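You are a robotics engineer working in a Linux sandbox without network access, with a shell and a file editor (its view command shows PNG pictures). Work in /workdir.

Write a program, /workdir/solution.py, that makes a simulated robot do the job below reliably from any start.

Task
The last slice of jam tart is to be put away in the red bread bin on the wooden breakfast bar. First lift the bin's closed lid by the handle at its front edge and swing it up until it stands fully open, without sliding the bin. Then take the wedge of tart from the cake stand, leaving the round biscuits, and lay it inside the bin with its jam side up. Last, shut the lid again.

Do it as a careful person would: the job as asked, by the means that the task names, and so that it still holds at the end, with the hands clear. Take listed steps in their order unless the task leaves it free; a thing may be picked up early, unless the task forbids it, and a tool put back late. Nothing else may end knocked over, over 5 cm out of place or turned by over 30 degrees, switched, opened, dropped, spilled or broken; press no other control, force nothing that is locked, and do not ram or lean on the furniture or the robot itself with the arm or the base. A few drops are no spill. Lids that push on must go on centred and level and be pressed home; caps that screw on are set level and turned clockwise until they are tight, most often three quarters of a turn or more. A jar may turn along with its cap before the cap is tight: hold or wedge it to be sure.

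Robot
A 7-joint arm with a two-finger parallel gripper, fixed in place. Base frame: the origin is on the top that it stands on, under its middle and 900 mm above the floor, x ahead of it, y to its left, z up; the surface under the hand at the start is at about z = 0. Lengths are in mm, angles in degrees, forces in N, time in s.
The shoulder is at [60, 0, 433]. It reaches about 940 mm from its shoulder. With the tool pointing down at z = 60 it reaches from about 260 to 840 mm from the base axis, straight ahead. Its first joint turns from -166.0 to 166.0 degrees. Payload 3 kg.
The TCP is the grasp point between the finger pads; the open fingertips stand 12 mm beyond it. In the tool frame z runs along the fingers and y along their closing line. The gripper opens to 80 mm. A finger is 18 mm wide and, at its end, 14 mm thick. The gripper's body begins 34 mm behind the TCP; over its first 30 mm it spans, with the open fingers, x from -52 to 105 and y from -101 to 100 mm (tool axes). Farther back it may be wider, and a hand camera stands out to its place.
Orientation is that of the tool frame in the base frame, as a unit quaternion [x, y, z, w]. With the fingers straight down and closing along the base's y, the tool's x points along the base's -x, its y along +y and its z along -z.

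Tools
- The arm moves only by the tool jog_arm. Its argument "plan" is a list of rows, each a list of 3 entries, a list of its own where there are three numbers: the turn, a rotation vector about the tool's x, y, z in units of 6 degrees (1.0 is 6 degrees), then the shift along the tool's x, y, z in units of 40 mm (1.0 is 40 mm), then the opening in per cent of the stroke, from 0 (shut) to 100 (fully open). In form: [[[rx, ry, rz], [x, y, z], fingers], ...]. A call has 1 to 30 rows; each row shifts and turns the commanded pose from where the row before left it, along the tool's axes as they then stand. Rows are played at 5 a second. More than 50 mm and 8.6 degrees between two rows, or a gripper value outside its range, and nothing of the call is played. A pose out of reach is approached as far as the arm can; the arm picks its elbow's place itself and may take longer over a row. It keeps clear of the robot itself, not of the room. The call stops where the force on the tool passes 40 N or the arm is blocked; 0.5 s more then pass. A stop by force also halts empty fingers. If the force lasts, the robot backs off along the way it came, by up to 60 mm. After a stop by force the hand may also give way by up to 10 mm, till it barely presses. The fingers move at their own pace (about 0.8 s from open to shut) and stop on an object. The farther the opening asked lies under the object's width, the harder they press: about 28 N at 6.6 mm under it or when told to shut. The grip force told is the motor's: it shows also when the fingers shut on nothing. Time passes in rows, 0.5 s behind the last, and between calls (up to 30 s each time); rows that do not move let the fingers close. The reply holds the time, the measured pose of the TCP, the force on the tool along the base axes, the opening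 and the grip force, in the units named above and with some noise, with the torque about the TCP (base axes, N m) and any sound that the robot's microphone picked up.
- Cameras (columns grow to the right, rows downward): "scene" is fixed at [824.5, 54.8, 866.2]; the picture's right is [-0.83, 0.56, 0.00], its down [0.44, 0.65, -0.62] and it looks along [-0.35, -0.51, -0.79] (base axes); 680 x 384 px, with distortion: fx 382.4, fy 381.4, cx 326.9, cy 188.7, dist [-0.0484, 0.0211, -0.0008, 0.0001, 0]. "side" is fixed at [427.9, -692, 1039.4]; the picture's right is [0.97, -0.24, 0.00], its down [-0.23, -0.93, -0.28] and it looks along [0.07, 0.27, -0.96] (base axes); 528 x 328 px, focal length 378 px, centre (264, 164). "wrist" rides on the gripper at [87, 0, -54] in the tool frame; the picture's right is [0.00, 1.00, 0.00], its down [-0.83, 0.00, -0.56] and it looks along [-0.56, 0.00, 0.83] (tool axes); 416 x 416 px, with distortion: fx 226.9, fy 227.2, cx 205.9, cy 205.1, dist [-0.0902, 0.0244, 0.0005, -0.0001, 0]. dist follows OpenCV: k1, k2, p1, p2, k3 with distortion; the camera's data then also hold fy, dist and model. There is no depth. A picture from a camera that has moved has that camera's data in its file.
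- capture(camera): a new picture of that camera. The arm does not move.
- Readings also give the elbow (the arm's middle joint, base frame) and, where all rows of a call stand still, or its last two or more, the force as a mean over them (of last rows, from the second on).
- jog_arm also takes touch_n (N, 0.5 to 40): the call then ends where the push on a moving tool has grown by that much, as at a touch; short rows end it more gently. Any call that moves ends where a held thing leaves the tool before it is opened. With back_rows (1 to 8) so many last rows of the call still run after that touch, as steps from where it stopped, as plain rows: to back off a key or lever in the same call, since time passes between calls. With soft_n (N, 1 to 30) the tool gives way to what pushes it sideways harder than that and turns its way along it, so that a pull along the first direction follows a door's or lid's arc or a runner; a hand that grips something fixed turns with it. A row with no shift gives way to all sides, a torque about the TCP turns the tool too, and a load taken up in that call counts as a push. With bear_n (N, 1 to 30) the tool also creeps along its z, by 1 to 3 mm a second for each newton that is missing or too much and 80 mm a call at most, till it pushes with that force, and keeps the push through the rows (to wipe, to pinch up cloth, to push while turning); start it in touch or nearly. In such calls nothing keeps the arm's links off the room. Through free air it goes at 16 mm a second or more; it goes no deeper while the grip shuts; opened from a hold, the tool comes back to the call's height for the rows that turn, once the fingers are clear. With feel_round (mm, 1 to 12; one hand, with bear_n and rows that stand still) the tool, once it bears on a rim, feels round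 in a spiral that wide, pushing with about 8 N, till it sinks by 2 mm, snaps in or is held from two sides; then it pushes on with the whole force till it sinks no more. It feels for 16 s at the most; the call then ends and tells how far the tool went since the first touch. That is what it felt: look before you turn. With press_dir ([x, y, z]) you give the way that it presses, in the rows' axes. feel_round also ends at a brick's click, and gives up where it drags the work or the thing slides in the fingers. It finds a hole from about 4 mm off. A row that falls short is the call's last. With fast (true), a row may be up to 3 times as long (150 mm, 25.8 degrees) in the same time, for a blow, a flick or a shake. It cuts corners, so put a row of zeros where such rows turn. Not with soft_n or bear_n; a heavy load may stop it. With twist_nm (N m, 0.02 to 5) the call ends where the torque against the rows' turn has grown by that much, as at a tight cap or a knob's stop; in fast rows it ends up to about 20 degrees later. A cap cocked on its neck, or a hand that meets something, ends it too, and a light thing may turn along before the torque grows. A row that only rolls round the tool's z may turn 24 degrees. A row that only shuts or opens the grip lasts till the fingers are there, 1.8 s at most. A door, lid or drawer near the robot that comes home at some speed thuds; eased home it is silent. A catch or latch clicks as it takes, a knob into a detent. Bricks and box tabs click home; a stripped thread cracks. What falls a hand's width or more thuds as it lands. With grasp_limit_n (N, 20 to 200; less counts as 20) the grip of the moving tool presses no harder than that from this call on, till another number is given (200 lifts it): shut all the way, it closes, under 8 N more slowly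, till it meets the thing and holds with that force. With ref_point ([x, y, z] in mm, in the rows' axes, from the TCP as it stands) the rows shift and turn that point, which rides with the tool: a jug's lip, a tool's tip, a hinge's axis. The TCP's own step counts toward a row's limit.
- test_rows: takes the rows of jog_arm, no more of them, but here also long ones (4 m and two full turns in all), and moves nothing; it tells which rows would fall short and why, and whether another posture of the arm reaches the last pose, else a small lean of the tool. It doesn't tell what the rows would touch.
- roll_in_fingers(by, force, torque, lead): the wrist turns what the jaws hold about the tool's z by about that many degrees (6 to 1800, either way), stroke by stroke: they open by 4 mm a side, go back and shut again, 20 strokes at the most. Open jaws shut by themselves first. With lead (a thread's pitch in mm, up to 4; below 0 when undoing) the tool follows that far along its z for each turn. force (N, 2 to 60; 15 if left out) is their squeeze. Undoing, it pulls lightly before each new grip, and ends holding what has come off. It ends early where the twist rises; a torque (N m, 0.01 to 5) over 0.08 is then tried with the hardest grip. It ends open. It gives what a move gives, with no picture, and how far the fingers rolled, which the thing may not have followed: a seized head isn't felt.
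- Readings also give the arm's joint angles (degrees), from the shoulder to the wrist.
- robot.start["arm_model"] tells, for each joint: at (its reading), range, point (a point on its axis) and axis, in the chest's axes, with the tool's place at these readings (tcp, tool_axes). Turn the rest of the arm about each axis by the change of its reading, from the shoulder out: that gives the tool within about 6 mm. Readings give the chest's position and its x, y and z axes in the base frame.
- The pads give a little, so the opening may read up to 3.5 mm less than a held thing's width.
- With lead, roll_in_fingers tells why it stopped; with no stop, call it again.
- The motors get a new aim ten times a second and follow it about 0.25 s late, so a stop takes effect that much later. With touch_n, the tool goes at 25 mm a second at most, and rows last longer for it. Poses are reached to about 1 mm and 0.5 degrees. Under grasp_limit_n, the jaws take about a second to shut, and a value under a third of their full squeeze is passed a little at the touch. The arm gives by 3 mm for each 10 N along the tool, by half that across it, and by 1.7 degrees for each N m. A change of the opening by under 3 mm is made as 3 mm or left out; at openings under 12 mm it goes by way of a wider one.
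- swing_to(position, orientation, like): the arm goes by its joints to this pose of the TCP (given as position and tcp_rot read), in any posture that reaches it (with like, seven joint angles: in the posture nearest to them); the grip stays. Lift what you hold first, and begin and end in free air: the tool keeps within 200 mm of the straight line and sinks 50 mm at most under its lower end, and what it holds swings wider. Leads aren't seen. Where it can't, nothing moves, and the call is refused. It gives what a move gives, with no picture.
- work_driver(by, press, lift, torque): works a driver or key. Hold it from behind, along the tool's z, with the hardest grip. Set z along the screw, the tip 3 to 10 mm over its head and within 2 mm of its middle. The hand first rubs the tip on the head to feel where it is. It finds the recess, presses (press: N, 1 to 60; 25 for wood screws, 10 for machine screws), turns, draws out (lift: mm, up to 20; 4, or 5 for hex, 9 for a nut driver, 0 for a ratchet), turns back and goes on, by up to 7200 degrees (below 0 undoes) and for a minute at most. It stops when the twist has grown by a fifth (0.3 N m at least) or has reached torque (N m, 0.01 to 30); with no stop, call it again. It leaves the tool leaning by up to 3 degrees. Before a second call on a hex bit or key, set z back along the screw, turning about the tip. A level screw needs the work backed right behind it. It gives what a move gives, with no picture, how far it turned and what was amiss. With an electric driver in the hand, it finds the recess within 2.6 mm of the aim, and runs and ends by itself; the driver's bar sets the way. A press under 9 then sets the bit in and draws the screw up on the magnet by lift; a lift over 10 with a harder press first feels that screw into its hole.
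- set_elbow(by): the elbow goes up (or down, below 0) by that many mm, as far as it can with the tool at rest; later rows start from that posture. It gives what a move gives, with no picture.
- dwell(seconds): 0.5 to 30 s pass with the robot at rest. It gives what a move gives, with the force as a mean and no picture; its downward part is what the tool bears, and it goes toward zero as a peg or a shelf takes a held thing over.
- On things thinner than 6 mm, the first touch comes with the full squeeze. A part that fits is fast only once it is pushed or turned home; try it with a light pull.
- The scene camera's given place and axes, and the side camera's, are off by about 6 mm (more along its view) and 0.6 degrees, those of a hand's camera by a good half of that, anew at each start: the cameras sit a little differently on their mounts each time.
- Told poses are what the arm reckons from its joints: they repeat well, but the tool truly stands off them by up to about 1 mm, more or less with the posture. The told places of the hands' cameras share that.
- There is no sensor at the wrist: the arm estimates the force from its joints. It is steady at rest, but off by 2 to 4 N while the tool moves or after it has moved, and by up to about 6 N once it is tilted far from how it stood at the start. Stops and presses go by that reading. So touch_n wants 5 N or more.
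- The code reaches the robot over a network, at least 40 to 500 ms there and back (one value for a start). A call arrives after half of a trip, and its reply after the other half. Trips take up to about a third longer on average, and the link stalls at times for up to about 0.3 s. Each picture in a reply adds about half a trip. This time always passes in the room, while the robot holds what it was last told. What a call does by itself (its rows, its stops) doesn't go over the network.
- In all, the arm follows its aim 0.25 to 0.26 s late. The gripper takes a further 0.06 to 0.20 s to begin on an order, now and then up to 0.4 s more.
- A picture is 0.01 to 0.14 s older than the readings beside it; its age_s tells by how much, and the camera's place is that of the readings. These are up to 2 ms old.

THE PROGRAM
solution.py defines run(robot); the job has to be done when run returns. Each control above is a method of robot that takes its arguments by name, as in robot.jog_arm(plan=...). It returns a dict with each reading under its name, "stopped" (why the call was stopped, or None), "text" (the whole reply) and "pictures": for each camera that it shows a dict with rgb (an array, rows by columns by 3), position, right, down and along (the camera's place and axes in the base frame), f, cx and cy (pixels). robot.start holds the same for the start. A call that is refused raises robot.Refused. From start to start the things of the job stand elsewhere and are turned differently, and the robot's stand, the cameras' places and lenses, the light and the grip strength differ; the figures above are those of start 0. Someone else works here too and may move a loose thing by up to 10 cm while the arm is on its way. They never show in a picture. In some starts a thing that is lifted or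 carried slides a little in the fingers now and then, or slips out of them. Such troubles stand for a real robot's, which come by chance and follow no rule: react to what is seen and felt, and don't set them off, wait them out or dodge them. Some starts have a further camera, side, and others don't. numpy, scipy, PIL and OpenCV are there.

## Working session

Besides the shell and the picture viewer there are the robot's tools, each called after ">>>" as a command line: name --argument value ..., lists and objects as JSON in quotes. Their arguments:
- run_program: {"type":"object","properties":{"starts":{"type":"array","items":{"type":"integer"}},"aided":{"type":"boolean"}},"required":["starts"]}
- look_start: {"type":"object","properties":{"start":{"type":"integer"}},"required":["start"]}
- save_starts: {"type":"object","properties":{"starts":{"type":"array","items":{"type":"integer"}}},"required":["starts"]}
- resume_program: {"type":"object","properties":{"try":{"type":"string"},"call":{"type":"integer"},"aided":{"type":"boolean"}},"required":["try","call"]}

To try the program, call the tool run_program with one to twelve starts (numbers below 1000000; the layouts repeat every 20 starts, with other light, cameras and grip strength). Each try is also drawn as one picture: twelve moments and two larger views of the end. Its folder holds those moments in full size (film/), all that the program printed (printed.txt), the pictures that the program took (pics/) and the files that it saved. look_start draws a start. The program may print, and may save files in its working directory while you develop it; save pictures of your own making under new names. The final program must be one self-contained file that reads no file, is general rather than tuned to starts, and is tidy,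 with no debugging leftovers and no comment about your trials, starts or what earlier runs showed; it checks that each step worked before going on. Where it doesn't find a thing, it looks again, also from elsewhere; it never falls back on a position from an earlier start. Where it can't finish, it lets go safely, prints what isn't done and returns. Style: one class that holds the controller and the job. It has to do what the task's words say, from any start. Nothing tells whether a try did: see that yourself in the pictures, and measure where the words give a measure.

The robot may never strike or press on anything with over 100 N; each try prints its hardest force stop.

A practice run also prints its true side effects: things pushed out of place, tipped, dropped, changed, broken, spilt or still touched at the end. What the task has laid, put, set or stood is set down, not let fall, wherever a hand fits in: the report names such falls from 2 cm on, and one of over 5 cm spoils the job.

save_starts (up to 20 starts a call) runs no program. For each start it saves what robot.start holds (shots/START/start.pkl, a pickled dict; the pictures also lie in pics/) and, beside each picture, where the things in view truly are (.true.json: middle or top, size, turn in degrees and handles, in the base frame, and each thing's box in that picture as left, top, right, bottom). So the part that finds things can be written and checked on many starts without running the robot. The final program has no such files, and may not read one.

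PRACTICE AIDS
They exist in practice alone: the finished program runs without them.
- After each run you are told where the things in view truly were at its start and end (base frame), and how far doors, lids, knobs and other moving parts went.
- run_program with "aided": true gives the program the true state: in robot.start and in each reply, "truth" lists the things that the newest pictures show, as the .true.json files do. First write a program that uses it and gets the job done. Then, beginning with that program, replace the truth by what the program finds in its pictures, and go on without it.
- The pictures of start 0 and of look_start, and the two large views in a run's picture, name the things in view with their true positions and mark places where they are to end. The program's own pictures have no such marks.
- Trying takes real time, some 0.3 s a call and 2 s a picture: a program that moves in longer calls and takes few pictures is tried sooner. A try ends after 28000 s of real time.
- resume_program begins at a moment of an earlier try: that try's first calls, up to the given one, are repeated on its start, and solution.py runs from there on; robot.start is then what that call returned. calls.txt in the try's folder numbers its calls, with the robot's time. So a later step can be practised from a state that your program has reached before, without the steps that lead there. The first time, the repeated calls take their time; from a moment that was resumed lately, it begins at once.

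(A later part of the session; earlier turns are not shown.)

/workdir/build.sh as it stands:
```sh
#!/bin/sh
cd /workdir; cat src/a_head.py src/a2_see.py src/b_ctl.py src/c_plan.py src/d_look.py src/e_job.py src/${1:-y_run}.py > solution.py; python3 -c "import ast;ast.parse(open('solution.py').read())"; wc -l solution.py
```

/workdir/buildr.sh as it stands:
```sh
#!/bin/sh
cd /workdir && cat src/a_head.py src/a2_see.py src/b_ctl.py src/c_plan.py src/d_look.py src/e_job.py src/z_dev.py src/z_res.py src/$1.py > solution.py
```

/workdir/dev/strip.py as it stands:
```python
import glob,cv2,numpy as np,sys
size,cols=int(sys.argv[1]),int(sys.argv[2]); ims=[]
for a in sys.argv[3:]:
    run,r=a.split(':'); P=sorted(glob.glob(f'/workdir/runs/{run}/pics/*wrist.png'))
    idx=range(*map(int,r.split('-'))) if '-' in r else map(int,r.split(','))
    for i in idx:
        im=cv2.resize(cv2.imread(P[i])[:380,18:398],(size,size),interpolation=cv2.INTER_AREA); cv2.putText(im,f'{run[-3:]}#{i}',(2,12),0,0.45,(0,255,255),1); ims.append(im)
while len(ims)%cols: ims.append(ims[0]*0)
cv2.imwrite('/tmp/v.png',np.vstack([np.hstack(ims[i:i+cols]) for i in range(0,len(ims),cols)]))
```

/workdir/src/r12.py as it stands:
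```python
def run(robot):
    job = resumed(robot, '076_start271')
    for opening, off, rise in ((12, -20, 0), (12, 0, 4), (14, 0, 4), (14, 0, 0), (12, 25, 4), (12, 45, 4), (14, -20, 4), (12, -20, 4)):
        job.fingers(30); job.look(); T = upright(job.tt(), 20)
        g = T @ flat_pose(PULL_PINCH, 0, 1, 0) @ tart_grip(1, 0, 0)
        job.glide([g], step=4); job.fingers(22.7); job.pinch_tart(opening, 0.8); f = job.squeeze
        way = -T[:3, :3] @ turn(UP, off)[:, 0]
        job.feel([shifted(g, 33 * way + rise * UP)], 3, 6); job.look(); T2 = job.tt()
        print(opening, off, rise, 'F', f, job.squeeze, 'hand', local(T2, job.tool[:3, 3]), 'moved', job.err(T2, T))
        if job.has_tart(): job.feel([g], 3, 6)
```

```bash
cd /workdir && ./build.sh && grep "pinch" runs/080_start271/log.txt | cut -c1-420; python3 dev/strip.py 260 5 080_start271:1-11
```

```text
1608 solution.py
289 pinch True W 12 asked 12.9 hand [-44.2  -0.2  14.2] [12.1] 14.3/8.7 13.2/6.7 13.2/6.0 13.2/5.9 13.2/6.1 13.2/5.9 13.2/6.0 13.2/6.0 13.2/5.9 13.2/6.4 13.2/5.9 13.2/6.1 13.2/6.1 13.2/6.2 13.2/5.9 13.2/6.2 13.2/6.0
328 pinch False W 12 asked 13.2 hand [-44.    0.7  14.1] [12.1] 12.4/0.0 12.4/0.0 12.4/0.0 12.4/0.0 12.4/0.0 12.4/0.1 [16.1] 16.5/0.1 [10.1] 8.9/23.1 6.8/22.4 9.7/0.0 9.7/0.0 9.7/0.0 9.7/0.0 9.7/0.0 [13.4] 13.8/0.1 [10.1] 9.5/0.3 9.5/0.6 9.5/0.9 9.5/0.0 9.5/0.1 9.5/0.0 [13.2] 13.5/0.1
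366 pinch False W 14 asked 16.1 hand [-44.6  -0.3  14.1] [14.1] 14.6/0.1 14.6/0.0 14.6/0.1 14.6/0.0 14.6/0.1 14.6/0.1 [18.3] 18.6/0.1 [12.1] 12.4/0.0 12.4/0.1 12.4/0.0 12.4/0.0 12.4/0.0 12.4/0.1 [16.1] 16.5/0.1 [12.1] 12.4/0.1 12.4/0.0 12.4/0.1 12.4/0.0 12.4/0.1 12.4/0.1 [16.1] 16.5/0.1
404 pinch False W 14 asked 16.1 hand [-44.1  -0.3  14.2] [14.1] 14.6/0.1 14.6/0.1 14.6/0.1 14.6/0.1 14.6/0.0 14.6/0.0 [18.3] 18.6/0.1 [12.1] 12.4/0.1 12.4/0.0 12.4/0.0 12.4/0.1 12.4/0.1 12.4/0.0 [16.1] 16.5/0.0 [12.1] 12.4/0.1 12.4/0.1 12.4/0.1 12.4/0.0 12.4/0.0 12.4/0.1 [16.1] 16.5/0.0
442 pinch False W 12 asked 14.2 hand [-44.2  -0.6  14.1] [12.1] 12.4/0.1 12.4/0.0 12.4/0.1 12.4/0.1 12.4/0.0 12.4/0.0 [16.1] 16.5/0.0 [10.1] 10.5/0.1 10.5/0.1 10.5/0.1 10.5/0.1 10.5/0.1 10.5/0.0 [14.2] 14.6/0.0 [10.1] 10.5/0.1 10.5/0.0 10.5/0.1 10.5/0.0 10.5/0.1 10.5/0.0 [14.2] 14.6/0.0
479 pinch False W 12 asked 14.2 hand [-44.3   0.3  13.6] [12.1] 12.4/0.0 12.4/0.0 12.4/0.0 12.4/0.1 12.4/0.0 12.4/0.0 [16.1] 16.5/0.1 [10.1] 10.5/0.1 10.5/0.1 10.5/0.1 10.5/0.1 10.5/0.0 10.5/0.0 [14.2] 14.6/0.0 [10.1] 10.5/0.0 10.5/0.2 10.5/0.3 10.5/0.1 10.5/0.0 10.5/0.1 [14.2] 14.6/0.0
516 pinch False W 14 asked 16.1 hand [-44.6   0.   13.7] [14.1] 14.6/0.0 14.6/0.0 14.6/0.1 14.6/0.0 14.6/0.1 14.6/0.1 [18.3] 18.6/0.0 [12.1] 12.4/0.0 12.4/0.0 12.4/0.2 12.4/0.0 12.4/0.1 12.4/0.0 [16.1] 16.5/0.1 [12.1] 12.4/0.1 12.4/0.1 12.4/0.0 12.4/0.1 12.4/0.1 12.4/0.1 [16.1] 16.5/0.0
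554 pinch False W 12 asked 14.2 hand [-44.6  -0.1  13.9] [12.1] 12.4/0.0 12.4/0.1 12.4/0.0 12.4/0.3 12.4/0.1 12.4/0.1 [16.1] 16.5/0.2 [10.1] 10.5/0.0 10.5/0.2 10.5/0.0 10.5/0.1 10.5/0.0 10.5/0.0 [14.2] 14.6/0.1 [10.1] 10.5/0.0 10.5/0.1 10.5/0.0 10.5/0.0 10.5/0.0 10.5/0.1 [14.2] 14.6/0.0
```

View /tmp/v.png

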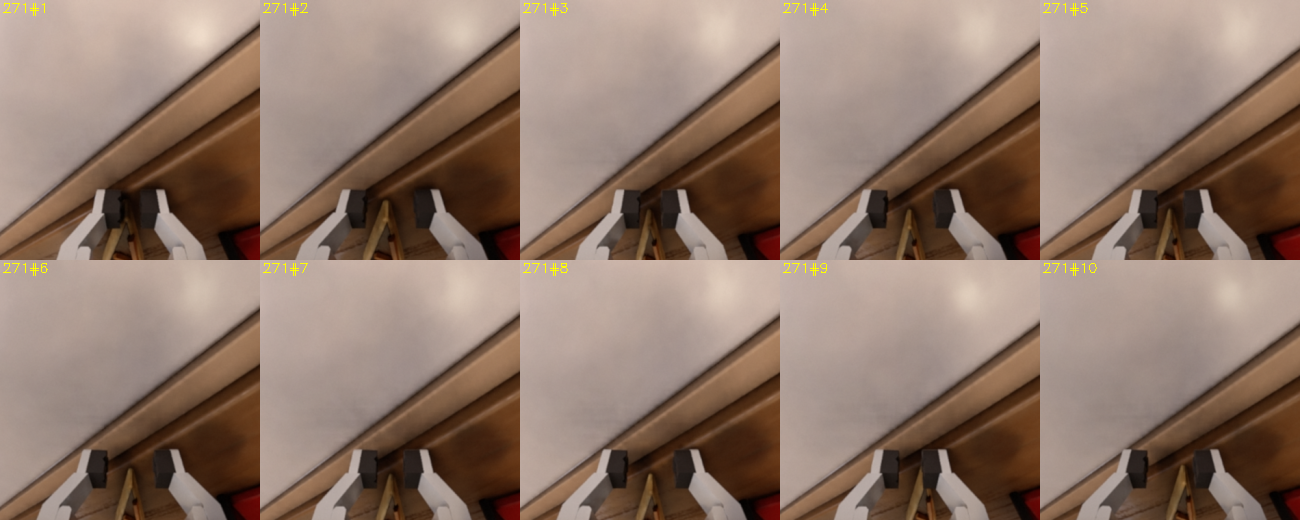

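```bash
cd /workdir && python3 - <<'EOF'
import re
s=open('src/r12.py').read()
s=re.sub(r'in \(\(12, -20, 0\).*\):','in ((15, 0, 0), (15, 0, 4), (15, 12, 4), (15, -12, 4), (14, 0, 0), (14, 0, 4), (14, 20, 4), (14, -20, 4)):',s)
open('src/r12.py','w').write(s)
EOF
./buildr.sh r12
```

```text
(no output)
```

>>> resume_program --try "078_start271" --call 173 --aided true

```text
start 271: the program ran to its end; ended at 477 s after 174 calls; force stops 0; side effects: tart slice broken; picture: runs/081_start271/film.png
truly, at the start (base frame, mm): bread bin lid middle [347.0, -133.0, 136.0], turned to -0.0 degrees (shut 0.0, open 78.0); jam tart slice middle [291.0, -569.0, 109.0], turned -74.0 degrees; bread bin middle [414.0, -134.0, 113.0], turned -91.0 degrees
truly, at the end (base frame, mm): bread bin lid middle [538.0, -136.0, 160.0], turned to 78.0 degrees (shut 0.0, open 78.0); jam tart slice middle [200.0, -375.0, 29.0], turned -38.0 degrees; bread bin top [422.0, -134.0, 30.0], turned -91.0 degrees; bread bin middle [413.0, -134.0, 113.0], turned -91.0 degrees; dipped biscuit middle [339.0, -487.0, 106.0], turned -106.0 degrees; calculator key 7 middle [-44.0, -520.0, 16.0], slid to -0.0 (shut 0.0, open 3.0); dipped biscuit middle [365.0, -505.0, 117.0], turned -104.0 degrees; calculator key 8 middle [-39.0, -544.0, 16.0], slid to -0.0 (shut 0.0, open 3.0); cake stand middle [335.0, -548.0, 63.0], turned -86.0 degrees; calculator key 4 middle [-68.0, -525.0, 16.0], slid to -0.0 (shut 0.0, open 3.0); calculator key 9 middle [-34.0, -567.0, 16.0], slid to -0.0 (shut 0.0, open 3.0); chocolate chip biscuit middle [355.0, -545.0, 106.0], turned -106.0 degrees; calculator middle [-51.0, -558.0, 7.0], turned -78.0 degrees; calculator key 5 middle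 [-63.0, -549.0, 16.0], slid to -0.0 (shut 0.0, open 3.0); calculator key 1 middle [-92.0, -530.0, 16.0], slid to -0.0 (shut 0.0, open 3.0); calculator divide key middle [-29.0, -591.0, 16.0], slid to -0.0 (shut 0.0, open 3.0)
truly, parts that move: bread bin lid turns from 0 (shut) to 78 (open) degrees: -0 at the start, -0 to 78 on the way, 78 at the end; calculator key 7 slides from 0 (shut) to 3 (open) mm: -0 at the start, -0 to -0 on the way, -0 at the end; calculator key 8 slides from 0 (shut) to 3 (open) mm: -0 at the start, -0 to -0 on the way, -0 at the end; calculator key 9 slides from 0 (shut) to 3 (open) mm: -0 at the start, -0 to -0 on the way, -0 at the end; calculator key 4 slides from 0 (shut) to 3 (open) mm: -0 at the start, -0 to -0 on the way, -0 at the end; calculator key 5 slides from 0 (shut) to 3 (open) mm: -0 at the start, -0 to -0 on the way, -0 at the end; calculator divide key slides from 0 (shut) to 3 (open) mm: -0 at the start, -0 to -0 on the way, -0 at the end; calculator key 1 slides from 0 (shut) to 3 (open) mm: -0 at the start, -0 to -0 on the way, -0 at the end
15 0 0 F 1.2 0.1 hand [-72.6   0.5  14.3] moved [-4.4 -1.   0.5 -0. ]
15 0 4 F 1.3 0.0 hand [-59.8   0.8  18.9] moved [-17.1   0.4   0.5   1. ]
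15 12 4 F 1.3 0.0 hand [-69.9  -4.7  17.8] moved [-6.6 -1.3  0.5  0. ]
15 -12 4 F 2.0 0.0 hand [-60.    1.   18.3] moved [-15.8   4.1   0.5  -2. ]
14 0 0 F 2.3 2.0 hand [-46.2   0.2  14. ] moved [-30.6  -0.8   0.5  -1. ]
14 0 4 F 0.0 0.1 hand [-76.5  -0.4  18. ] moved [ 0.  -0.   0.5 -0. ]
14 20 4 F 0.0 0.1 hand [-75.2  -9.7  18.2] moved [-0.2 -1.4  0.5  1. ]
14 -20 4 F 0.0 0.2 hand [-74.5   9.4  18.9] moved [-0.6  0.8  0.5 -1. ]
```

```bash
cd /workdir && ./build.sh && grep "pinch" runs/081_start271/log.txt | cut -c1-260
```

```text
1608 solution.py
277 pinch True W 15 asked 15.1 hand [-44.3  -0.2  14.2] [15.1] 15.7/1.8 15.4/2.1 15.4/1.4 15.4/1.2 15.4/1.6 15.4/1.2
296 pinch True W 15 asked 15.1 hand [-43.8   0.8  14.1] [15.1] 15.9/1.8 15.4/2.3 15.4/1.6 15.4/1.8 15.4/1.7 15.4/1.3
316 pinch True W 15 asked 15.1 hand [-43.8  -0.3  13.7] [15.1] 15.9/1.5 15.4/1.8 15.4/0.8 15.4/1.3 15.4/1.6 15.4/1.3
336 pinch True W 15 asked 15.1 hand [-45.1   0.9  13.8] [15.1] 15.4/1.5 15.4/1.5 15.4/1.8 15.4/1.1 15.4/1.7 15.4/2.0
355 pinch True W 14 asked 14.6 hand [-44.1   0.3  13.8] [14.1] 15.4/3.7 14.9/1.9 14.9/2.6 14.9/2.1 14.9/2.1 14.9/2.3
392 pinch False W 14 asked 15.6 hand [-44.6   0.1  13.6] [14.1] 14.9/3.5 10.5/23.4 14.3/0.0 14.3/0.1 14.3/0.0 14.3/0.0 14.3/0.0 [18.0] 18.4/0.0 [12.1] 9.7/22.6 11.9/0.0 11.9/0.1 11.9/0.0 11.9/0.1 11.9/0.1 [15.6] 15.9/0.1 [12.1] 11.9/0.1 11.9/0.0 11.9/0.0 11.9/
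430 pinch False W 14 asked 15.6 hand [-44.2  -0.4  14.4] [14.1] 13.8/0.1 13.8/0.0 13.8/0.1 13.8/0.2 13.8/0.1 13.8/0.1 [17.5] 17.8/0.0 [12.1] 11.9/0.6 11.9/0.6 11.9/0.2 11.9/0.3 11.9/0.6 11.9/0.0 [15.6] 15.9/0.0 [12.1] 11.9/0.1 11.9/0.0 11.9/0.0 11.9/0.1 11.9/0
469 pinch False W 14 asked 15.6 hand [-44.4   0.1  14.1] [14.1] 13.8/0.0 13.8/0.1 13.8/0.1 13.8/0.1 13.8/0.1 13.8/0.0 [17.5] 17.8/0.1 [12.1] 11.9/0.0 11.9/0.0 11.9/0.0 11.9/0.1 11.9/0.0 11.9/0.0 [15.6] 15.9/0.1 [12.1] 11.9/0.0 11.9/0.1 11.9/0.0 11.9/0.1 11.9/0
```

```bash
cd /workdir && ls && ls src bak dev && wc -l src/*.py && cat build.sh buildr.sh && diff -r src bak/src_077 | head -400
```

```text
bak
build.sh
buildr.sh
buildx.sh
dev
pics
runs
shots
solution.py
src
start0
bak:
src_029
src_033
src_038
src_040
src_048
src_056
src_062
src_068
src_077

dev:
a.png
cam.py
ch.py
cl.py
cov.py
cov2.py
cover.py
cover0.py
crop.py
ed.py
edge.py
ends.sh
ev.py
ev10.py
ev11.py
ev12.py
ev13.py
ev14.py
ev15.py
ev16.py
ev17.py
ev18.py
ev19.py
ev2.py
ev3.py
ev4.py
ev5.py
ev6.py
ev7.py
ev8.py
ev9.py
exp12.py
exp_bal.py
falls.pkl
falls.py
falls2.py
falls_old.pkl
full.py
gaphead.py
head.py
kin.py
lib.py
lint.py
m_scene0.png
m_scene1.png
m_side0.png
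m_side1.png
m_wrist.png
mont.py
mounts.pkl
ortho.py
ov.py
pad.py
plantest.py
plantest2.py
pole.py
pole2.py
pole3.py
pole4.py
pt.py
pt10.py
pt11.py
pt12.py
pt13.py
pt14.py
pt15.py
pt16.py
pt2.py
pt3.py
pt4.py
pt5.py
pt6.py
pt7.py
pt8.py
pt9.py
replay.py
rim.pkl
rim.py
rim2.py
rim3.py
rim4.py
rim5.py
rim6.py
rim_R.pkl
rim_hard.pkl
rimsel.py
room.py
routes.py
rp1.py
set.py
shape.py
shape2.py
show.py
slips.py
sol_020.py
strip.py
summ.py
t1.py
t2.py
t3.py
t4.py
t5.py
t6.py
t7.py
t8.py
t9.py
tart_g.pkl
tart_g0.5.pkl
tart_g1.0.pkl
top.py
v.py

src:
a2_see.py
a_head.py
b_ctl.py
c_plan.py
d_look.py
e_job.py
r1.py
r10.py
r11.py
r12.py
r2.py
r3.py
r4.py
r5.py
r6.py
r7.py
r8.py
r9.py
x1.py
x2.py
x3.py
x4.py
x5.py
x6.py
x7.py
x_base.py
y_run.py
z_dev.py
z_res.py
   407 src/a2_see.py
   341 src/a_head.py
   123 src/b_ctl.py
   270 src/c_plan.py
   181 src/d_look.py
   282 src/e_job.py
     5 src/r1.py
     4 src/r10.py
     4 src/r11.py
    10 src/r12.py
    18 src/r2.py
    16 src/r3.py
    21 src/r4.py
     7 src/r5.py
     7 src/r6.py
    14 src/r7.py
    14 src/r8.py
    15 src/r9.py
    11 src/x1.py
    21 src/x2.py
    15 src/x3.py
    13 src/x4.py
    19 src/x5.py
    18 src/x6.py
    23 src/x7.py
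    27 src/x_base.py
     4 src/y_run.py
   101 src/z_dev.py
    16 src/z_res.py
  2007 total
#!/bin/sh
cd /workdir; cat src/a_head.py src/a2_see.py src/b_ctl.py src/c_plan.py src/d_look.py src/e_job.py src/${1:-y_run}.py > solution.py; python3 -c "import ast;ast.parse(open('solution.py').read())"; wc -l solution.py
#!/bin/sh
cd /workdir && cat src/a_head.py src/a2_see.py src/b_ctl.py src/c_plan.py src/d_look.py src/e_job.py src/z_dev.py src/z_res.py src/$1.py > solution.py
diff -r src/a_head.py bak/src_077/a_head.py
33d32
< PLATE_RADIUS = 146.0
35d33
< BISCUIT_RING = 118.0        # the biscuits lie within it
65,68c63
< # Where the fingers can't get round it, it is pushed with them shut, or pinched near its tip and pulled.
< RAKE_LEANS = (0, 25, -25, -40, -50)
< PULL_PINCH = -35.0
< PULL_GRIPS = [(1, 0), (1, 28), (-1, 35), (-1, 48)]        # (flip, lean)
---
> RAKE_LEANS = (0, 25, -25, -50)
203,211d197
< def push_holds(rim):
<     """Places for the shut fingers, each (cost, tool pose), from which to push a slice with this rim along x."""
<     for yaw, lean, aside in itertools.product(range(0, 360, 30), RAKE_LEANS, (0, 12, -12)):
<         hand = flat_pose(0, 0, 2, yaw) @ tart_grip(1, lean, 0)
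<         tips = apply(hand, SHUT_FINGERS)
<         back = rim[np.abs(rim[:, 1] - aside) < 24, 0].min() - tips[tips[:, 2] < TART_THICK + 3, 0].max() - 6
<         yield 5 * (1 + hand[2, 2]) + abs(aside) / 3, shifted(hand, (back, aside - hand[1, 3], 0))
< 
< 
322,324c308
<     """Distance to the stand's thin plate, and to its middle from the foot up to the height `top`."""
<     radius, z = np.linalg.norm(points[..., :2] - stand[:2], axis=-1), points[..., 2]
<     return np.minimum(outside(radius - PLATE_RADIUS, np.abs(z - STAND_Z) - 8), outside(radius - BISCUIT_RING, z - top))
---
>     return outside(np.linalg.norm(points[..., :2] - stand[:2], axis=-1) - STAND_RADIUS, points[..., 2] - top)
diff -r src/c_plan.py bak/src_077/c_plan.py
155c155
<         """Ways to push or to pull the tart into the open, best in the bin's direction `liked`."""
---
>         """Ways to slide the tart into the open with the shut fingers, best in the bin's direction `liked`."""
158,159c158
<         pulls = [(True, 5 + abs(skew) / 8, tart @ flat_pose(PULL_PINCH, 0, 1, skew) @ tart_grip(flip, lean, 0))
<                  for flip, lean in PULL_GRIPS for skew in (0, 12, -12, 24, -24)]
---
>         hands = [flat_pose(0, 0, 2, yaw) @ tart_grip(1, lean, 0) for yaw in range(0, 360, 30) for lean in RAKE_LEANS]
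161c160
<         for bearing in range(-120, 121, 15):
---
>         for bearing, length in itertools.product(range(-75, 76, 15), (40, 75, 110)):
163,176c162,175
<             way = start[:3, 0]
<             holds = [(False, cost, start @ hand) for cost, hand in push_holds(local(start, rim))]
<             holds += pulls if way @ tart[:3, 0] < 0 else []
<             for length in (40, 75, 110):
<                 end = (middle + length * way) * (1, 1, 0)
<                 openness = min(np.linalg.norm(end[:2] - self.stand[:2]) - PLATE_RADIUS,
<                                self.room(end + np.outer((125, 190), UP), True).min())
<                 swept = local(self.bin, rim + np.linspace(15, length, 6)[:, None, None] * way)
<                 cost = abs(bearing - liked) / 20 + length / 30 - openness / 3
<                 cost += shortfall(bin_distance(swept, True).min(), 10.0)
<                 for pulled, toll, first in holds if cost < 900 else ():
<                     path = [backed(first, 95), backed(first, 35), first, shifted(first, (length + 6) * way),
<                             backed(shifted(first, (length - 4) * way), 35)]
<                     options.append(((path, pulled), cost + toll + self.wall_cost(path), path))
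---
>             way, (ahead, aside, _) = start[:3, 0], local(start, rim).T
>             end = (middle + length * way) * (1, 1, 0)
>             openness = self.room(end + np.outer((115, 190), UP), True).min()
>             scraping = bin_distance(local(self.bin, rim + np.linspace(15, length, 6)[:, None, None] * way), True).min()
>             cost = abs(bearing - liked) / 15 + length / 30 - openness / 5 + shortfall(scraping, 10.0)
>             for hand in hands if cost < 900 else ():
>                 tips = apply(hand, SHUT_FINGERS)
>                 back = ahead[np.abs(aside) < 24].min() - tips[tips[:, 2] < TART_THICK + 3, 0].max() - 6
>                 behind = start @ shifted(hand, (back, -hand[1, 3], 0))
>                 last = shifted(behind, (length + 6) * way)
>                 path = np.array([backed(shifted(behind, 25 * UP), 70), shifted(behind, 25 * UP), behind, last,
>                                  shifted(last, 25 * UP - 10 * way)])
>                 walls = bin_distance(local(self.bin, path[:, :3, 3]), True).min() - 20
>                 options.append((list(path), cost + 5 * (1 + hand[2, 2]) + shortfall(walls, 10.0), path))
179,182d177
<     def wall_cost(self, path):
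<         """Cost of a path for the fingers' nearness to the bin's walls."""
<         return shortfall(bin_distance(local(self.bin, np.array(path)[:, :3, 3]), True).min() - 20, 10.0)
< 
191c186,187
<             path = [backed(shifted(first, 40 * UP), 70), first, last, shifted(last, 40 * UP)]
---
>             path = np.array([backed(shifted(first, 40 * UP), 70), first, last, shifted(last, 40 * UP)])
>             walls = bin_distance(local(self.bin, path[:, :3, 3]), True).min() - 20
193c189
<                 options.append((path, 5 * (1 + last[2, 2]) + self.wall_cost(path), path))
---
>                 options.append((list(path), 5 * (1 + last[2, 2]) + shortfall(walls, 10.0), path))
diff -r src/e_job.py bak/src_077/e_job.py
203,215c203,207
<         choice = self.take_up(self.rake_options(self.tart, next(self.rake_bearings)), hollow=True)
<         if choice is None:
<             return
<         path, pulled = choice
<         opening = 44 if pulled else 4
<         self.fingers(opening)
<         going = self.feel(path[1:3], 4, 8)
<         if going and pulled:
<             self.fingers(tart_width(PULL_PINCH) + 6)
<             going = self.pinch_tart(tart_width(PULL_PINCH) - SQUASH, LIGHT_PINCH)
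<         going = going and self.feel(path[3:4], 3, 6)
<         self.fingers(opening)
<         self.glide(path[4:] if going else [backed(self.tool, 25)], step=10)
---
>         path = self.take_up(self.rake_options(self.tart, next(self.rake_bearings)), hollow=True)
>         if path is not None:
>             self.fingers(4)
>             there = self.feel(path[1:3], 4, 8)
>             self.glide(path[4:] if there and self.feel(path[3:4], 4, 6) else [shifted(self.tool, 20 * UP)], step=10)
Only in src: r12.py
diff -r src/z_dev.py bak/src_077/z_dev.py
59d58
<         elif isinstance(c, tuple) and isinstance(c[0], list): self.say('PULL' if c[1] else 'PUSH', local(self.bin, c[0][2][:3, 3]), local(self.bin, c[0][3][:3, 3]), 'lean', round(np.degrees(np.arccos(-c[0][2][2, 2]))), 'room', self.hand_room(np.array(c[0]), True))
```

```bash
cd /workdir && cat src/a_head.py src/b_ctl.py
```

```text
"""Put the slice of jam tart away in the bread bin: open the lid, lay the tart in, shut the lid.

Lengths are in mm, forces in N; angles are in degrees except for joint vectors (radians).
"""
import itertools

import cv2
import numpy as np
from scipy import ndimage
from scipy.spatial import ConvexHull
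from scipy.spatial.transform import Rotation

UP = np.array([0.0, 0.0, 1.0])

# The bin. Its own frame: origin under the middle of the hinge at z = 0, x out through the front,
# y along the hinge, z up. The lid's angle is 0 when shut.
BAR_Z = 20.0
HINGE_Z = 30.0
BIN_RADIUS = 175.5
BIN_BACK = -87.0
BIN_HALF = 190.0
BIN_INNER_HALF = 179.0
LID_RADIUS = 169.2
HANDLE_RADIUS = 205.5
HANDLE_ANGLE = 12.0
HANDLE_HALF = 55.0
LETTERS_ANGLE = 33.5
LID_OPEN = 78.0

# The cake stand and the tart. The tart's own frame: origin in the middle of its length on its
# underside, x from the tip to the crust, z up.
STAND_RADIUS = 150.0
PLATE_RADIUS = 146.0
GOLD_RING = 142.5
BISCUIT_RING = 118.0        # the biscuits lie within it
GREEN_RING = 96.0
STAND_Z = 100.0
TART_OUTLINE = np.array([[-54.0, 0, 0], [50, 28.5, 0], [54, 0, 0], [50, -28.5, 0]])
TART_TOP = 15.8
TART_THICK = 17.0
TART_CELL = 2.0             # the grid that it is searched for on
# The edges that it can come to stand on: the bearing of each one's normal, and its distance from the origin.
TART_EDGES = [(105, 16.7), (-105, 16.7), (22, 51.8), (-17, 50.7)]
LYING_FLAT = (8, 8, 0.5, 0.1, 0.1, 8)       # how far a fit may move it: along and about x, y and z
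LYING_ANYHOW = (8, 8, 8, 8, 8, 8)
BALANCE = 13.0              # the slice hangs level when it is pinched at this x
SQUASH = 2.4                # how far under its width the fingers shut on it
LIGHT_PINCH = 0.8           # the least force that carries it
FIRM_PINCH = 1.0            # and that turns it over
TART_STIFFNESS = 0.8        # N for each mm
BESIDE_PINCH = np.array(list(itertools.product(range(-15, 26, 2), range(28, 57, 2), [6])))
# Ways to grip it: (cost, flip, lean), see tart_grip.
TART_GRIPS = [(0, 1, 0), (0.3, 1, 12), (0.3, -1, 0), (0.8, -1, -12), (1.5, -1, 12), (1.5, 1, -12),
              (8, -1, 32), (8, 1, -32)]
# Where it may be laid, in the bin's frame: (cost, heading, x).
PLACES = [*itertools.product([0], (0, 30, -30, 60, -60, 180), (45, 65, 85)),
          *itertools.product([0], (120, -120, 150, -150), (65, 85, 105))]
CARRY_Z = 56.0
# How it may pass the bin's side wall, best low and wide: (cost, x, z, share of its turn that is made by then).
PASSES = [(0, 245, CARRY_Z, 0), (0.3, 290, CARRY_Z, 0.5), (1, 285, 120, 0.6), (1.5, 285, 120, 0),
          (4, 245, 120, 0.5), (4.5, 245, 120, 0), (8, 195, 160, 0.5), (10, 145, 195, 0.5)]
# Where a fallen slice is looked for: x and y in the bin's frame, with y counted toward the stand.
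SEARCH_ON_BAR = [(90, 0), (230, 200), (240, 420), (200, -150)]
SEARCH_ON_COUNTER = [(310, 0), (370, 220), (370, 440)]
# Where the fingers can't get round it, it is pushed with them shut, or pinched near its tip and pulled.
RAKE_LEANS = (0, 25, -25, -40, -50)
PULL_PINCH = -35.0
PULL_GRIPS = [(1, 0), (1, 28), (-1, 35), (-1, 48)]        # (flip, lean)
# A slice that has fallen on its face is turned over in the bin's mouth, pinched near its crust.
TURN_PLACES = [(heading, 132 + abs(heading) / 4) for heading in range(-60, 61, 15)]
TURN_PINCH = 30.0
TURN_GRIPS = [(0, -52), (3, -45), (8, -40)]       # (cost, lean)
TURN_X = 193.0              # where it hangs while it is rolled

# The gripper, in the tool frame; a finger's y counts from its pad's face.
PAD_HALF = 9.0
TIP_LENGTH = 12.0
HANDLE_OPENING = 24.0
PAD_EDGES = np.array([[(8.3, 3.5, 12), (8.3, 8.3, 12)], [(8.3, 9.3, 11), (8.3, 9.3, -2.4)],
                      [(6.8, 7.9, -3.4), (-6.8, 7.9, -3.4)], [(-8.3, 6.9, -3.4), (-8.3, 3, -3.4)]])
FINGER_PARTS = [np.array(list(itertools.product((-9, 9), (-0.5, 14), (-4, 12)))),
                np.array([(x, y, z) for x in (-10, 10)
                          for y, z in ((7, -3), (17, -3), (9, -36), (34, -36), (34, -24))])]
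SHUT_FINGERS = np.array(list(itertools.product((-9, 9), (-16, 16), range(-12, 13, 4))))
OPEN_TIPS = np.array([[0, -47.0, 3], [0, 47, 3]])
PAD_CORNER = (-8.3, 0, -3.4)
PALM_EDGE = (18.0, 0, -34)
# Shifts of the hand's camera on its mount that are tried, in its own axes.
MOUNT_SHIFTS = np.array(list(itertools.product(range(-14, 15), range(-14, 15), range(-18, 19, 3))), float)
FAINT_EDGE = 0.02

# The arm as balls: (joints that carry it, joint point that it hangs from, offset at zero angles, radius).
ARM_BALLS = [(3, 3, (0, 55, 0), 60), (4, 3, (0, -55, 0), 60), (4, 3, (-82, 0, 70), 60),
             (5, 4, (0, 0, -240), 58), (5, 4, (0, 40, -170), 52), (5, 4, (0, 80, -90), 40),
             (5, 4, (0, 80, 0), 52), (5, 4, (0, 20, 0), 52), (6, 4, (-44, 0, 0), 50),
             (6, 4, (-88, 0, -30), 47), (6, 4, (-88, 0, 0), 48), (6, 4, (-88, 0, 30), 47),
             (6, 4, (-88, 0, 55), 46), (6, 4, (-88, 0, 80), 46)]
# The hand as balls in the tool frame: x, y, z, radius.
HAND_BALLS = np.array(
    [(x, y, -42, 8) for x in (-13, 13) for y in np.linspace(-93, 93, 9)]
    + [(x, y, z, 8) for x in (-24, 24) for y in (-94, -47, 0, 47, 94) for z in (-66, -92)]
    + [(x, y, -135, 12) for x in (-26, 26) for y in (-88, 88)]
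    + [(-40, 0, -57, 17), (-40, 0, -80, 17), (94, 0, -63, 22), (60, 0, -88, 10)], float)
CLEAR_X = 340.0             # the counter is bare up to here in the bin's frame, and round a fallen tart
CLUTTER_Z = 310.0           # things on it stay under this height
BAR_CLUTTER_Z = 200.0       # those on the bar, past the stand, under this one
LAMP_Z = 870.0              # lamps hang over this one
# The robot's own stand: the plate as a box, the camera pole as a place and a radius.
ROBOT_PLATE = np.array([[-205.0, -135, 0], [155, 220, 100]])
ROBOT_POLE = (np.array([-160.0, 180]), 26.0)
JOINT_PLAY = np.radians([[6], [-6]])        # kept from the joints' stops in passing
JOINT_SWEEP = np.array([1, 1, 1, 0.8, 0.5, 0.5, 0.2])       # how far each joint moves the hand, against the first
# Joint ranges within which the arm is folded close to its column.
FOLDED = np.radians([[60, -92, -20, 150, -70, 90, -60], [158, -70, 50, 166, 30, 134, 90]])


# ---------------------------------------------------------------- poses

def turn(axis, degrees):
    return Rotation.from_rotvec(np.radians(degrees) * np.asarray(axis, float)).as_matrix()


def pose(position, axes=np.eye(3)):
    matrix = np.eye(4)
    matrix[:3, :3], matrix[:3, 3] = axes, position
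    return matrix


def flat_pose(x, y, z, yaw):
    return pose((x, y, z), turn(UP, yaw))


def turned_about(point, axis, degrees):
    axes = turn(axis, degrees)
    return pose(point - axes @ point, axes)


def yaw_of(frame):
    return np.degrees(np.arctan2(frame[1, 0], frame[0, 0]))


def wrap(degrees):
    return (degrees + 180.0) % 360.0 - 180.0


def apply(frame, points):
    return np.asarray(points, float) @ frame[:3, :3].T + frame[:3, 3]


def local(frame, points):
    return (np.asarray(points, float) - frame[:3, 3]) @ frame[:3, :3]


def shifted(frame, by):
    return pose(frame[:3, 3] + by, frame[:3, :3])


def backed(frame, by):
    return shifted(frame, -by * frame[:3, 2])


def between(a, b, count):
    """`count` poses in even steps from a (left out) to b."""
    spin = Rotation.from_matrix(a[:3, :3].T @ b[:3, :3]).as_rotvec()
    shares = np.arange(1, count + 1)[:, None] / count
    steps = np.tile(np.eye(4), (count, 1, 1))
    steps[:, :3, :3] = a[:3, :3] @ Rotation.from_rotvec(shares * spin).as_matrix()
    steps[:, :3, 3] = a[:3, 3] + shares * (b[:3, 3] - a[:3, 3])
    return list(steps)


def apart(a, b):
    """Distance and angle between two poses."""
    cosine = (np.trace(a[:3, :3].T @ b[:3, :3]) - 1) / 2
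    return np.linalg.norm(a[:3, 3] - b[:3, 3]), np.degrees(np.arccos(np.clip(cosine, -1, 1)))


def handle_point(lid, along=0.0):
    angle = np.radians(HANDLE_ANGLE + lid)
    return np.array([HANDLE_RADIUS * np.cos(angle), along, HINGE_Z + HANDLE_RADIUS * np.sin(angle)])


def handle_grip(hold, lid):
    """The tool's pose on the handle, in the bin's frame. A hold is: the side that the camera is on,
    the tool's slope with the lid shut and open, its slant along the bar and its place on the bar."""
    side, slope_shut, slope_open, slant, along = hold
    slope = slope_shut + (slope_open - slope_shut) * lid / LID_OPEN
    level = np.array([[0, 0, -1], [side, 0, 0], [0, -side, 0]], float)
    axes = turn((0, -1, 0), slope) @ level @ turn((0, 1, 0), slant)
    return backed(pose(handle_point(lid, along), axes), 2.0)


def tart_grip(flip, lean, pinch):
    """The tool's pose on the tart, in the tart's frame, with the pads' edges at x = `pinch`. The camera
    is at the tip's end unless `flip` is -1; a positive lean points the fingers toward the crust."""
    axes = turn((0, -1, 0), lean) @ np.diag([-flip, flip, -1.0])
    cos, sin = np.cos(np.radians(lean)), np.sin(np.radians(lean))
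    height = 1.5 + TIP_LENGTH * cos + PAD_HALF * abs(sin)
    contact = 7.0 + abs(lean) / 8
    return pose((pinch - PAD_HALF / cos - (height - contact) * sin / cos, 0, height), axes)


def push_holds(rim):
    """Places for the shut fingers, each (cost, tool pose), from which to push a slice with this rim along x."""
    for yaw, lean, aside in itertools.product(range(0, 360, 30), RAKE_LEANS, (0, 12, -12)):
        hand = flat_pose(0, 0, 2, yaw) @ tart_grip(1, lean, 0)
        tips = apply(hand, SHUT_FINGERS)
        back = rim[np.abs(rim[:, 1] - aside) < 24, 0].min() - tips[tips[:, 2] < TART_THICK + 3, 0].max() - 6
        yield 5 * (1 + hand[2, 2]) + abs(aside) / 3, shifted(hand, (back, aside - hand[1, 3], 0))


def through(marks, counts):
    """Rows that lead through the marks, with so many even steps from each to the next."""
    legs = [np.linspace(a, b, count + 1)[1:] for a, b, count in zip(marks, marks[1:], counts)]
    return np.vstack([marks[0], *legs])


def turn_path(grip, way, away, pivot=None):
    """The tool's way, in the tart's frame, that turns the slice over. As the pads rise it pivots between
    them, by `pivot` or else till it hangs from them. Shifted by `away`, it is rolled half round, set on
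    its tip and laid down."""
    full = np.degrees(np.arccos(-grip[0, 2]))
    lack = 0.0 if pivot is None else max(full - pivot, 0.0)
    out = lack / 160
    marks = [(0, 0, 0, 0, 0), (50, full, 0, 0.05, 0), (90, full, 0, 1, 9), (90, full, 180, 0.7, 9),
             (68, full, 180, 0, 14), (68 + lack, full - lack, 180, out, 1 + 0.3 * max(lack - 22, 0)),
             (52, full, 180, out, -1), (22, full + 36, 180, out, 0)]
    return np.array([pose(share * away + lift * UP) @ turned_about(TART_OUTLINE[0], (0, -1, 0), slope)
                     @ turned_about(TART_THICK / 2 * UP, (way, 0, 0), roll)
                     @ turned_about(apply(grip, PAD_CORNER), (0, 1, 0), angle) @ grip
                     for slope, angle, roll, share, lift in through(marks, (4, 3, 6, 2, 1, 3, 2))])


def tart_width(x):
    return 35.5 + 0.536 * x


# ---------------------------------------------------------------- the arm's kinematics, for many postures at once

def arm_chain(model, chest):
    """The joints' points and axes and the tool's pose at zero angles, and the joints' ranges."""
    axes = np.array(model["axis"], float)
    given = dict(points=np.array(model["point"]) + chest, axes=axes / np.linalg.norm(axes, axis=1)[:, None],
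                 tool=pose(np.array(model["tcp"]) + chest, np.array(model["tool_axes"]).T))
    tool, points, axes, _ = forward(given, -np.radians([model["at"]]))
    limits = np.array(model["range"], float).T
    limits[0, 3], limits[1, 5] = 28.0, 140.0        # short of the stretched elbow and of the folded wrist
    return dict(points=points[0], axes=axes[0], tool=tool[0], limits=np.radians(limits))


def forward(chain, q):
    """Tool poses, joint points, joint axes and link motions for the postures q."""
    link = np.tile(np.eye(4), (len(q), 1, 1))
    links, points, axes = [link], [], []
    for point, axis, angle in zip(chain["points"], chain["axes"], q.T):
        points.append(link[:, :3, :3] @ point + link[:, :3, 3])
        axes.append(link[:, :3, :3] @ axis)
        twist = np.zeros((4, 4))
        twist[:3, :3] = np.cross(np.eye(3), axis)
        twist[:3, 3] = np.cross(point, axis)
        angle = angle[:, None, None]
        link = link @ (np.eye(4) + np.sin(angle) * twist + (1 - np.cos(angle)) * (twist @ twist))
        links.append(link)
    return link @ chain["tool"], np.stack(points, 1), np.stack(axes, 1), links


def inverse(chain, q, goals, rounds):
    """Damped least-norm steps from q to the goals. Returns the postures and how far they miss."""
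    lever = 300.0
    for left in range(rounds, -1, -1):
        tool, points, axes, _ = forward(chain, q)
        spin = Rotation.from_matrix(goals[:, :3, :3] @ tool[:, :3, :3].transpose(0, 2, 1)).as_rotvec()
        error = np.hstack([(goals[:, :3, 3] - tool[:, :3, 3]) / lever, spin])
        if not left:
            return q, lever * np.linalg.norm(error, axis=1)
        columns = np.concatenate([np.cross(axes, tool[:, None, :3, 3] - points) / lever, axes], axis=2)
        normal = columns.transpose(0, 2, 1) @ columns + 0.002 * np.eye(6)
        step = (columns @ np.linalg.solve(normal, error[:, :, None]))[:, :, 0]
        step /= np.maximum(1.0, np.abs(step).max(axis=1, keepdims=True) / 0.5)
        q = np.clip(q + step, *chain["limits"])


def arm_balls(chain, links):
    centres = [links[carried][:, :3, :3] @ (chain["points"][joint] + offset) + links[carried][:, :3, 3]
               for carried, joint, offset, _ in ARM_BALLS]
    return np.stack(centres, 1), np.array([ball[3] for ball in ARM_BALLS], float)


def carried(frames, points):
    """Points that ride with each of the frames."""
    return np.einsum("...ij,mj->...mi", frames[..., :3, :3], points) + frames[..., None, :3, 3]


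# ---------------------------------------------------------------- distances to the things around

def outside(*excess):
    """Signed distance to a solid, from the amounts by which a point lies beyond each of its bounds."""
    excess = np.stack(np.broadcast_arrays(*excess))
    return np.linalg.norm(np.maximum(excess, 0), axis=0) + np.minimum(excess.max(axis=0), 0)


def rod_distance(points, a, b):
    along = b - a
    share = np.clip(((points - a) * along).sum(-1) / (along * along).sum(-1), 0, 1)
    return np.linalg.norm(points - a - share[..., None] * along, axis=-1)


def bin_distance(points, hollow):
    """Distance to the bin, in its frame: as a solid, or as walls with the lid and handle up."""
    x, y, height = points[..., 0], np.abs(points[..., 1]), points[..., 2] - HINGE_Z
    rim = np.hypot(np.maximum(x, 0), np.maximum(height, 0)) - BIN_RADIUS
    solid = outside(rim, BIN_BACK - x, y - BIN_HALF)
    if not hollow:
        return solid
    roof = outside(x - 38, y - BIN_HALF, BIN_BACK - x, 160 - height, height - BIN_RADIUS)
    handle = outside(np.abs(x) - 5, y - HANDLE_HALF - 5, 160 - height, height - HANDLE_RADIUS - 5)
    walls = np.maximum(solid, np.minimum(BIN_INNER_HALF - y, x - BIN_BACK - 10))
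    return np.minimum(walls, np.minimum(roof, handle))


def stand_distance(points, stand, top):
    """Distance to the stand's thin plate, and to its middle from the foot up to the height `top`."""
    radius, z = np.linalg.norm(points[..., :2] - stand[:2], axis=-1), points[..., 2]
    return np.minimum(outside(radius - PLATE_RADIUS, np.abs(z - STAND_Z) - 8), outside(radius - BISCUIT_RING, z - top))


def robot_distance(points, chain):
    """Distance to the robot's plate, pole and column."""
    low, high = ROBOT_PLATE
    shoulder = chain["points"][0]
    plate = outside(*np.moveaxis(np.maximum(low - points, points - high), -1, 0))
    pole = np.linalg.norm(points[..., :2] - ROBOT_POLE[0], axis=-1) - ROBOT_POLE[1]
    girth = np.interp(points[..., 2], (100, 240, 340, 400), (100, 70, 75, 125))
    column = rod_distance(points, shoulder * (1, 1, 0), shoulder - 60 * UP) - girth
    return np.minimum(plate, np.minimum(pole, column))


def shortfall(room, wanted):
    """A cost that is 0 with the wanted room and grows steeply as the room runs out."""
    lack = np.clip(1 - room / wanted, 0, None)
    return 10 * lack ** 2 + 1000 * (room < 0.1 * wanted)


class TartJob:
    """The robot's controller and the job."""

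    def __init__(self, robot):
        self.robot = robot
        self.chain = arm_chain(robot.start["arm_model"], np.array(robot.start["chest position"]))
        self.note(robot.start)
        self.opening = 80.0
        self.cameras = list(robot.start["pictures"])
        self.camera = np.linalg.inv(self.tool) @ view_of(robot.start["pictures"]["wrist"])["eye"]
        self.mount = np.eye(4)      # from the hand camera's given pose to its true one
        self.pad_views, self.pad_scores = [], 0.0
        self.bin, self.bin_views, self.lid = None, [], 0.0
        self.stand = None
        self.tart, self.jam_up = None, True
        self.balance, self.squash = BALANCE, SQUASH
        self.rake_bearings = itertools.cycle((0, 60, -60))
        self.chance = np.random.default_rng(0)

    # ------------------------------------------------------------ moving

    def note(self, reply):
        """Takes in the readings of a reply."""
        self.tool = pose(reply["position"], Rotation.from_quat(reply["tcp_rot"]).as_matrix())
        self.aim = self.tool
        self.q = np.radians(reply["joint angles"])
        self.gap, self.squeeze = reply["finger_gap"], reply["finger_force"]
        self.stopped = reply.get("stopped")

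    def row(self, a, b):
        move = np.linalg.inv(a) @ b
        spin = Rotation.from_matrix(move[:3, :3]).as_rotvec(degrees=True)
        return [(spin / 6).tolist(), (move[:3, 3] / 40).tolist(), float(np.clip(self.opening / 0.8, 0, 100))]

    def glide(self, goals, step=30.0, spin=6.0, held=False, **how):
        """Moves the tool through the poses by rows of at most `step` and `spin`. False if it was stopped.
        While the hand is `held` by something, the rows go on from the last aim, not from the reading."""
        poses = [self.aim if held else self.tool]
        for goal in goals:
            distance, angle = apart(poses[-1], goal)
            poses += between(poses[-1], goal, int(np.ceil(max(distance / step, angle / spin, 1e-6))))
        if "touch_n" in how and not held:
            poses += poses[-1:] * 2     # such a call returns at once, so let the arm catch up in it
        for first in range(1, len(poses), 30):
            part = [self.aim if held else self.tool] + poses[first:first + 30]
            self.note(self.robot.jog_arm(plan=[self.row(a, b) for a, b in zip(part, part[1:])], **how))
            if self.stopped:
                return False
            self.aim = part[-1]
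        distance, angle = apart(self.tool, poses[-1])
        return distance < 12 and angle < 4

    def remaining(self, goals):
        """The goals that still lie ahead after a stop on the way through them."""
        nearest = int(np.argmin([apart(self.tool, goal)[0] for goal in goals]))
        if nearest + 1 < len(goals):
            nearest += apart(self.tool, goals[nearest + 1])[0] <= apart(goals[nearest], goals[nearest + 1])[0]
        return goals[nearest:]

    def feel(self, goals, step, touch, held=False):
        """Moves gently through the poses. A touch is tried again; False if the tool then gets no farther."""
        for attempt in range(6):
            before = self.tool
            if self.glide(goals, step=step, held=held, touch_n=touch):
                return True
            if apart(self.tool, goals[-1])[0] < 0.7:
                return True
            if attempt and apart(self.tool, before)[0] < 2.5:
                break
            goals = self.remaining(goals)
        return False

    def fingers(self, opening):
        """Opens or shuts the fingers with the arm at rest."""
        aim, self.opening = self.aim, opening
        self.note(self.robot.jog_arm(plan=[self.row(aim, aim)]))
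        if not self.stopped:
            self.aim = aim

    def wait(self, seconds):
        aim = self.aim
        self.note(self.robot.dwell(seconds=seconds))
        self.aim = aim

    def swing(self, marks):
        """Goes by the joints through the postures. False if the arm doesn't get to the last one."""
        for a, b in zip(marks, marks[1:]):
            for q in np.linspace(a, b, 1 + int(np.ceil(np.abs(b - a).max() / np.radians(50))))[1:]:
                tool = forward(self.chain, q[None])[0][0]
                try:
                    self.note(self.robot.swing_to(position=tool[:3, 3].tolist(), like=np.degrees(q).tolist(),
                                                  orientation=Rotation.from_matrix(tool[:3, :3]).as_quat().tolist()))
                except self.robot.Refused:
                    return False
                if self.stopped:
                    return False
        return True

    def in_reach(self, goals):
        """Asks the robot whether it can take the tool through these poses from where it is."""
        poses = [self.tool] + list(goals)
        reply = self.robot.test_rows(plan=[self.row(a, b) for a, b in zip(poses, poses[1:])])
        return "every row is in reach" in reply["text"]

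    def take_up(self, options, hollow=False):
        """Goes to the start of the best option that the arm can follow to its end, and returns its choice.
        Options that no plain way leads to are tried last, by a detour."""
        best = []
        for choice, postures in self.rank(options, hollow):
            if len(best) < 6 and all(np.abs(postures[0] - other[0]).max() >= 0.3 for _, other in best):
                best.append((choice, postures))
        for find_way in (self.transit, self.detour):
            barred = []
            for choice, postures in best:
                marks, path = find_way(postures[0], self.lid > LID_OPEN - 5), forward(self.chain, postures)[0]
                if marks is None:
                    barred.append((choice, postures))
                elif self.swing(marks) and (len(path) == 1 or self.in_reach(path[1:])):
                    return choice
            best = barred
        return None
```

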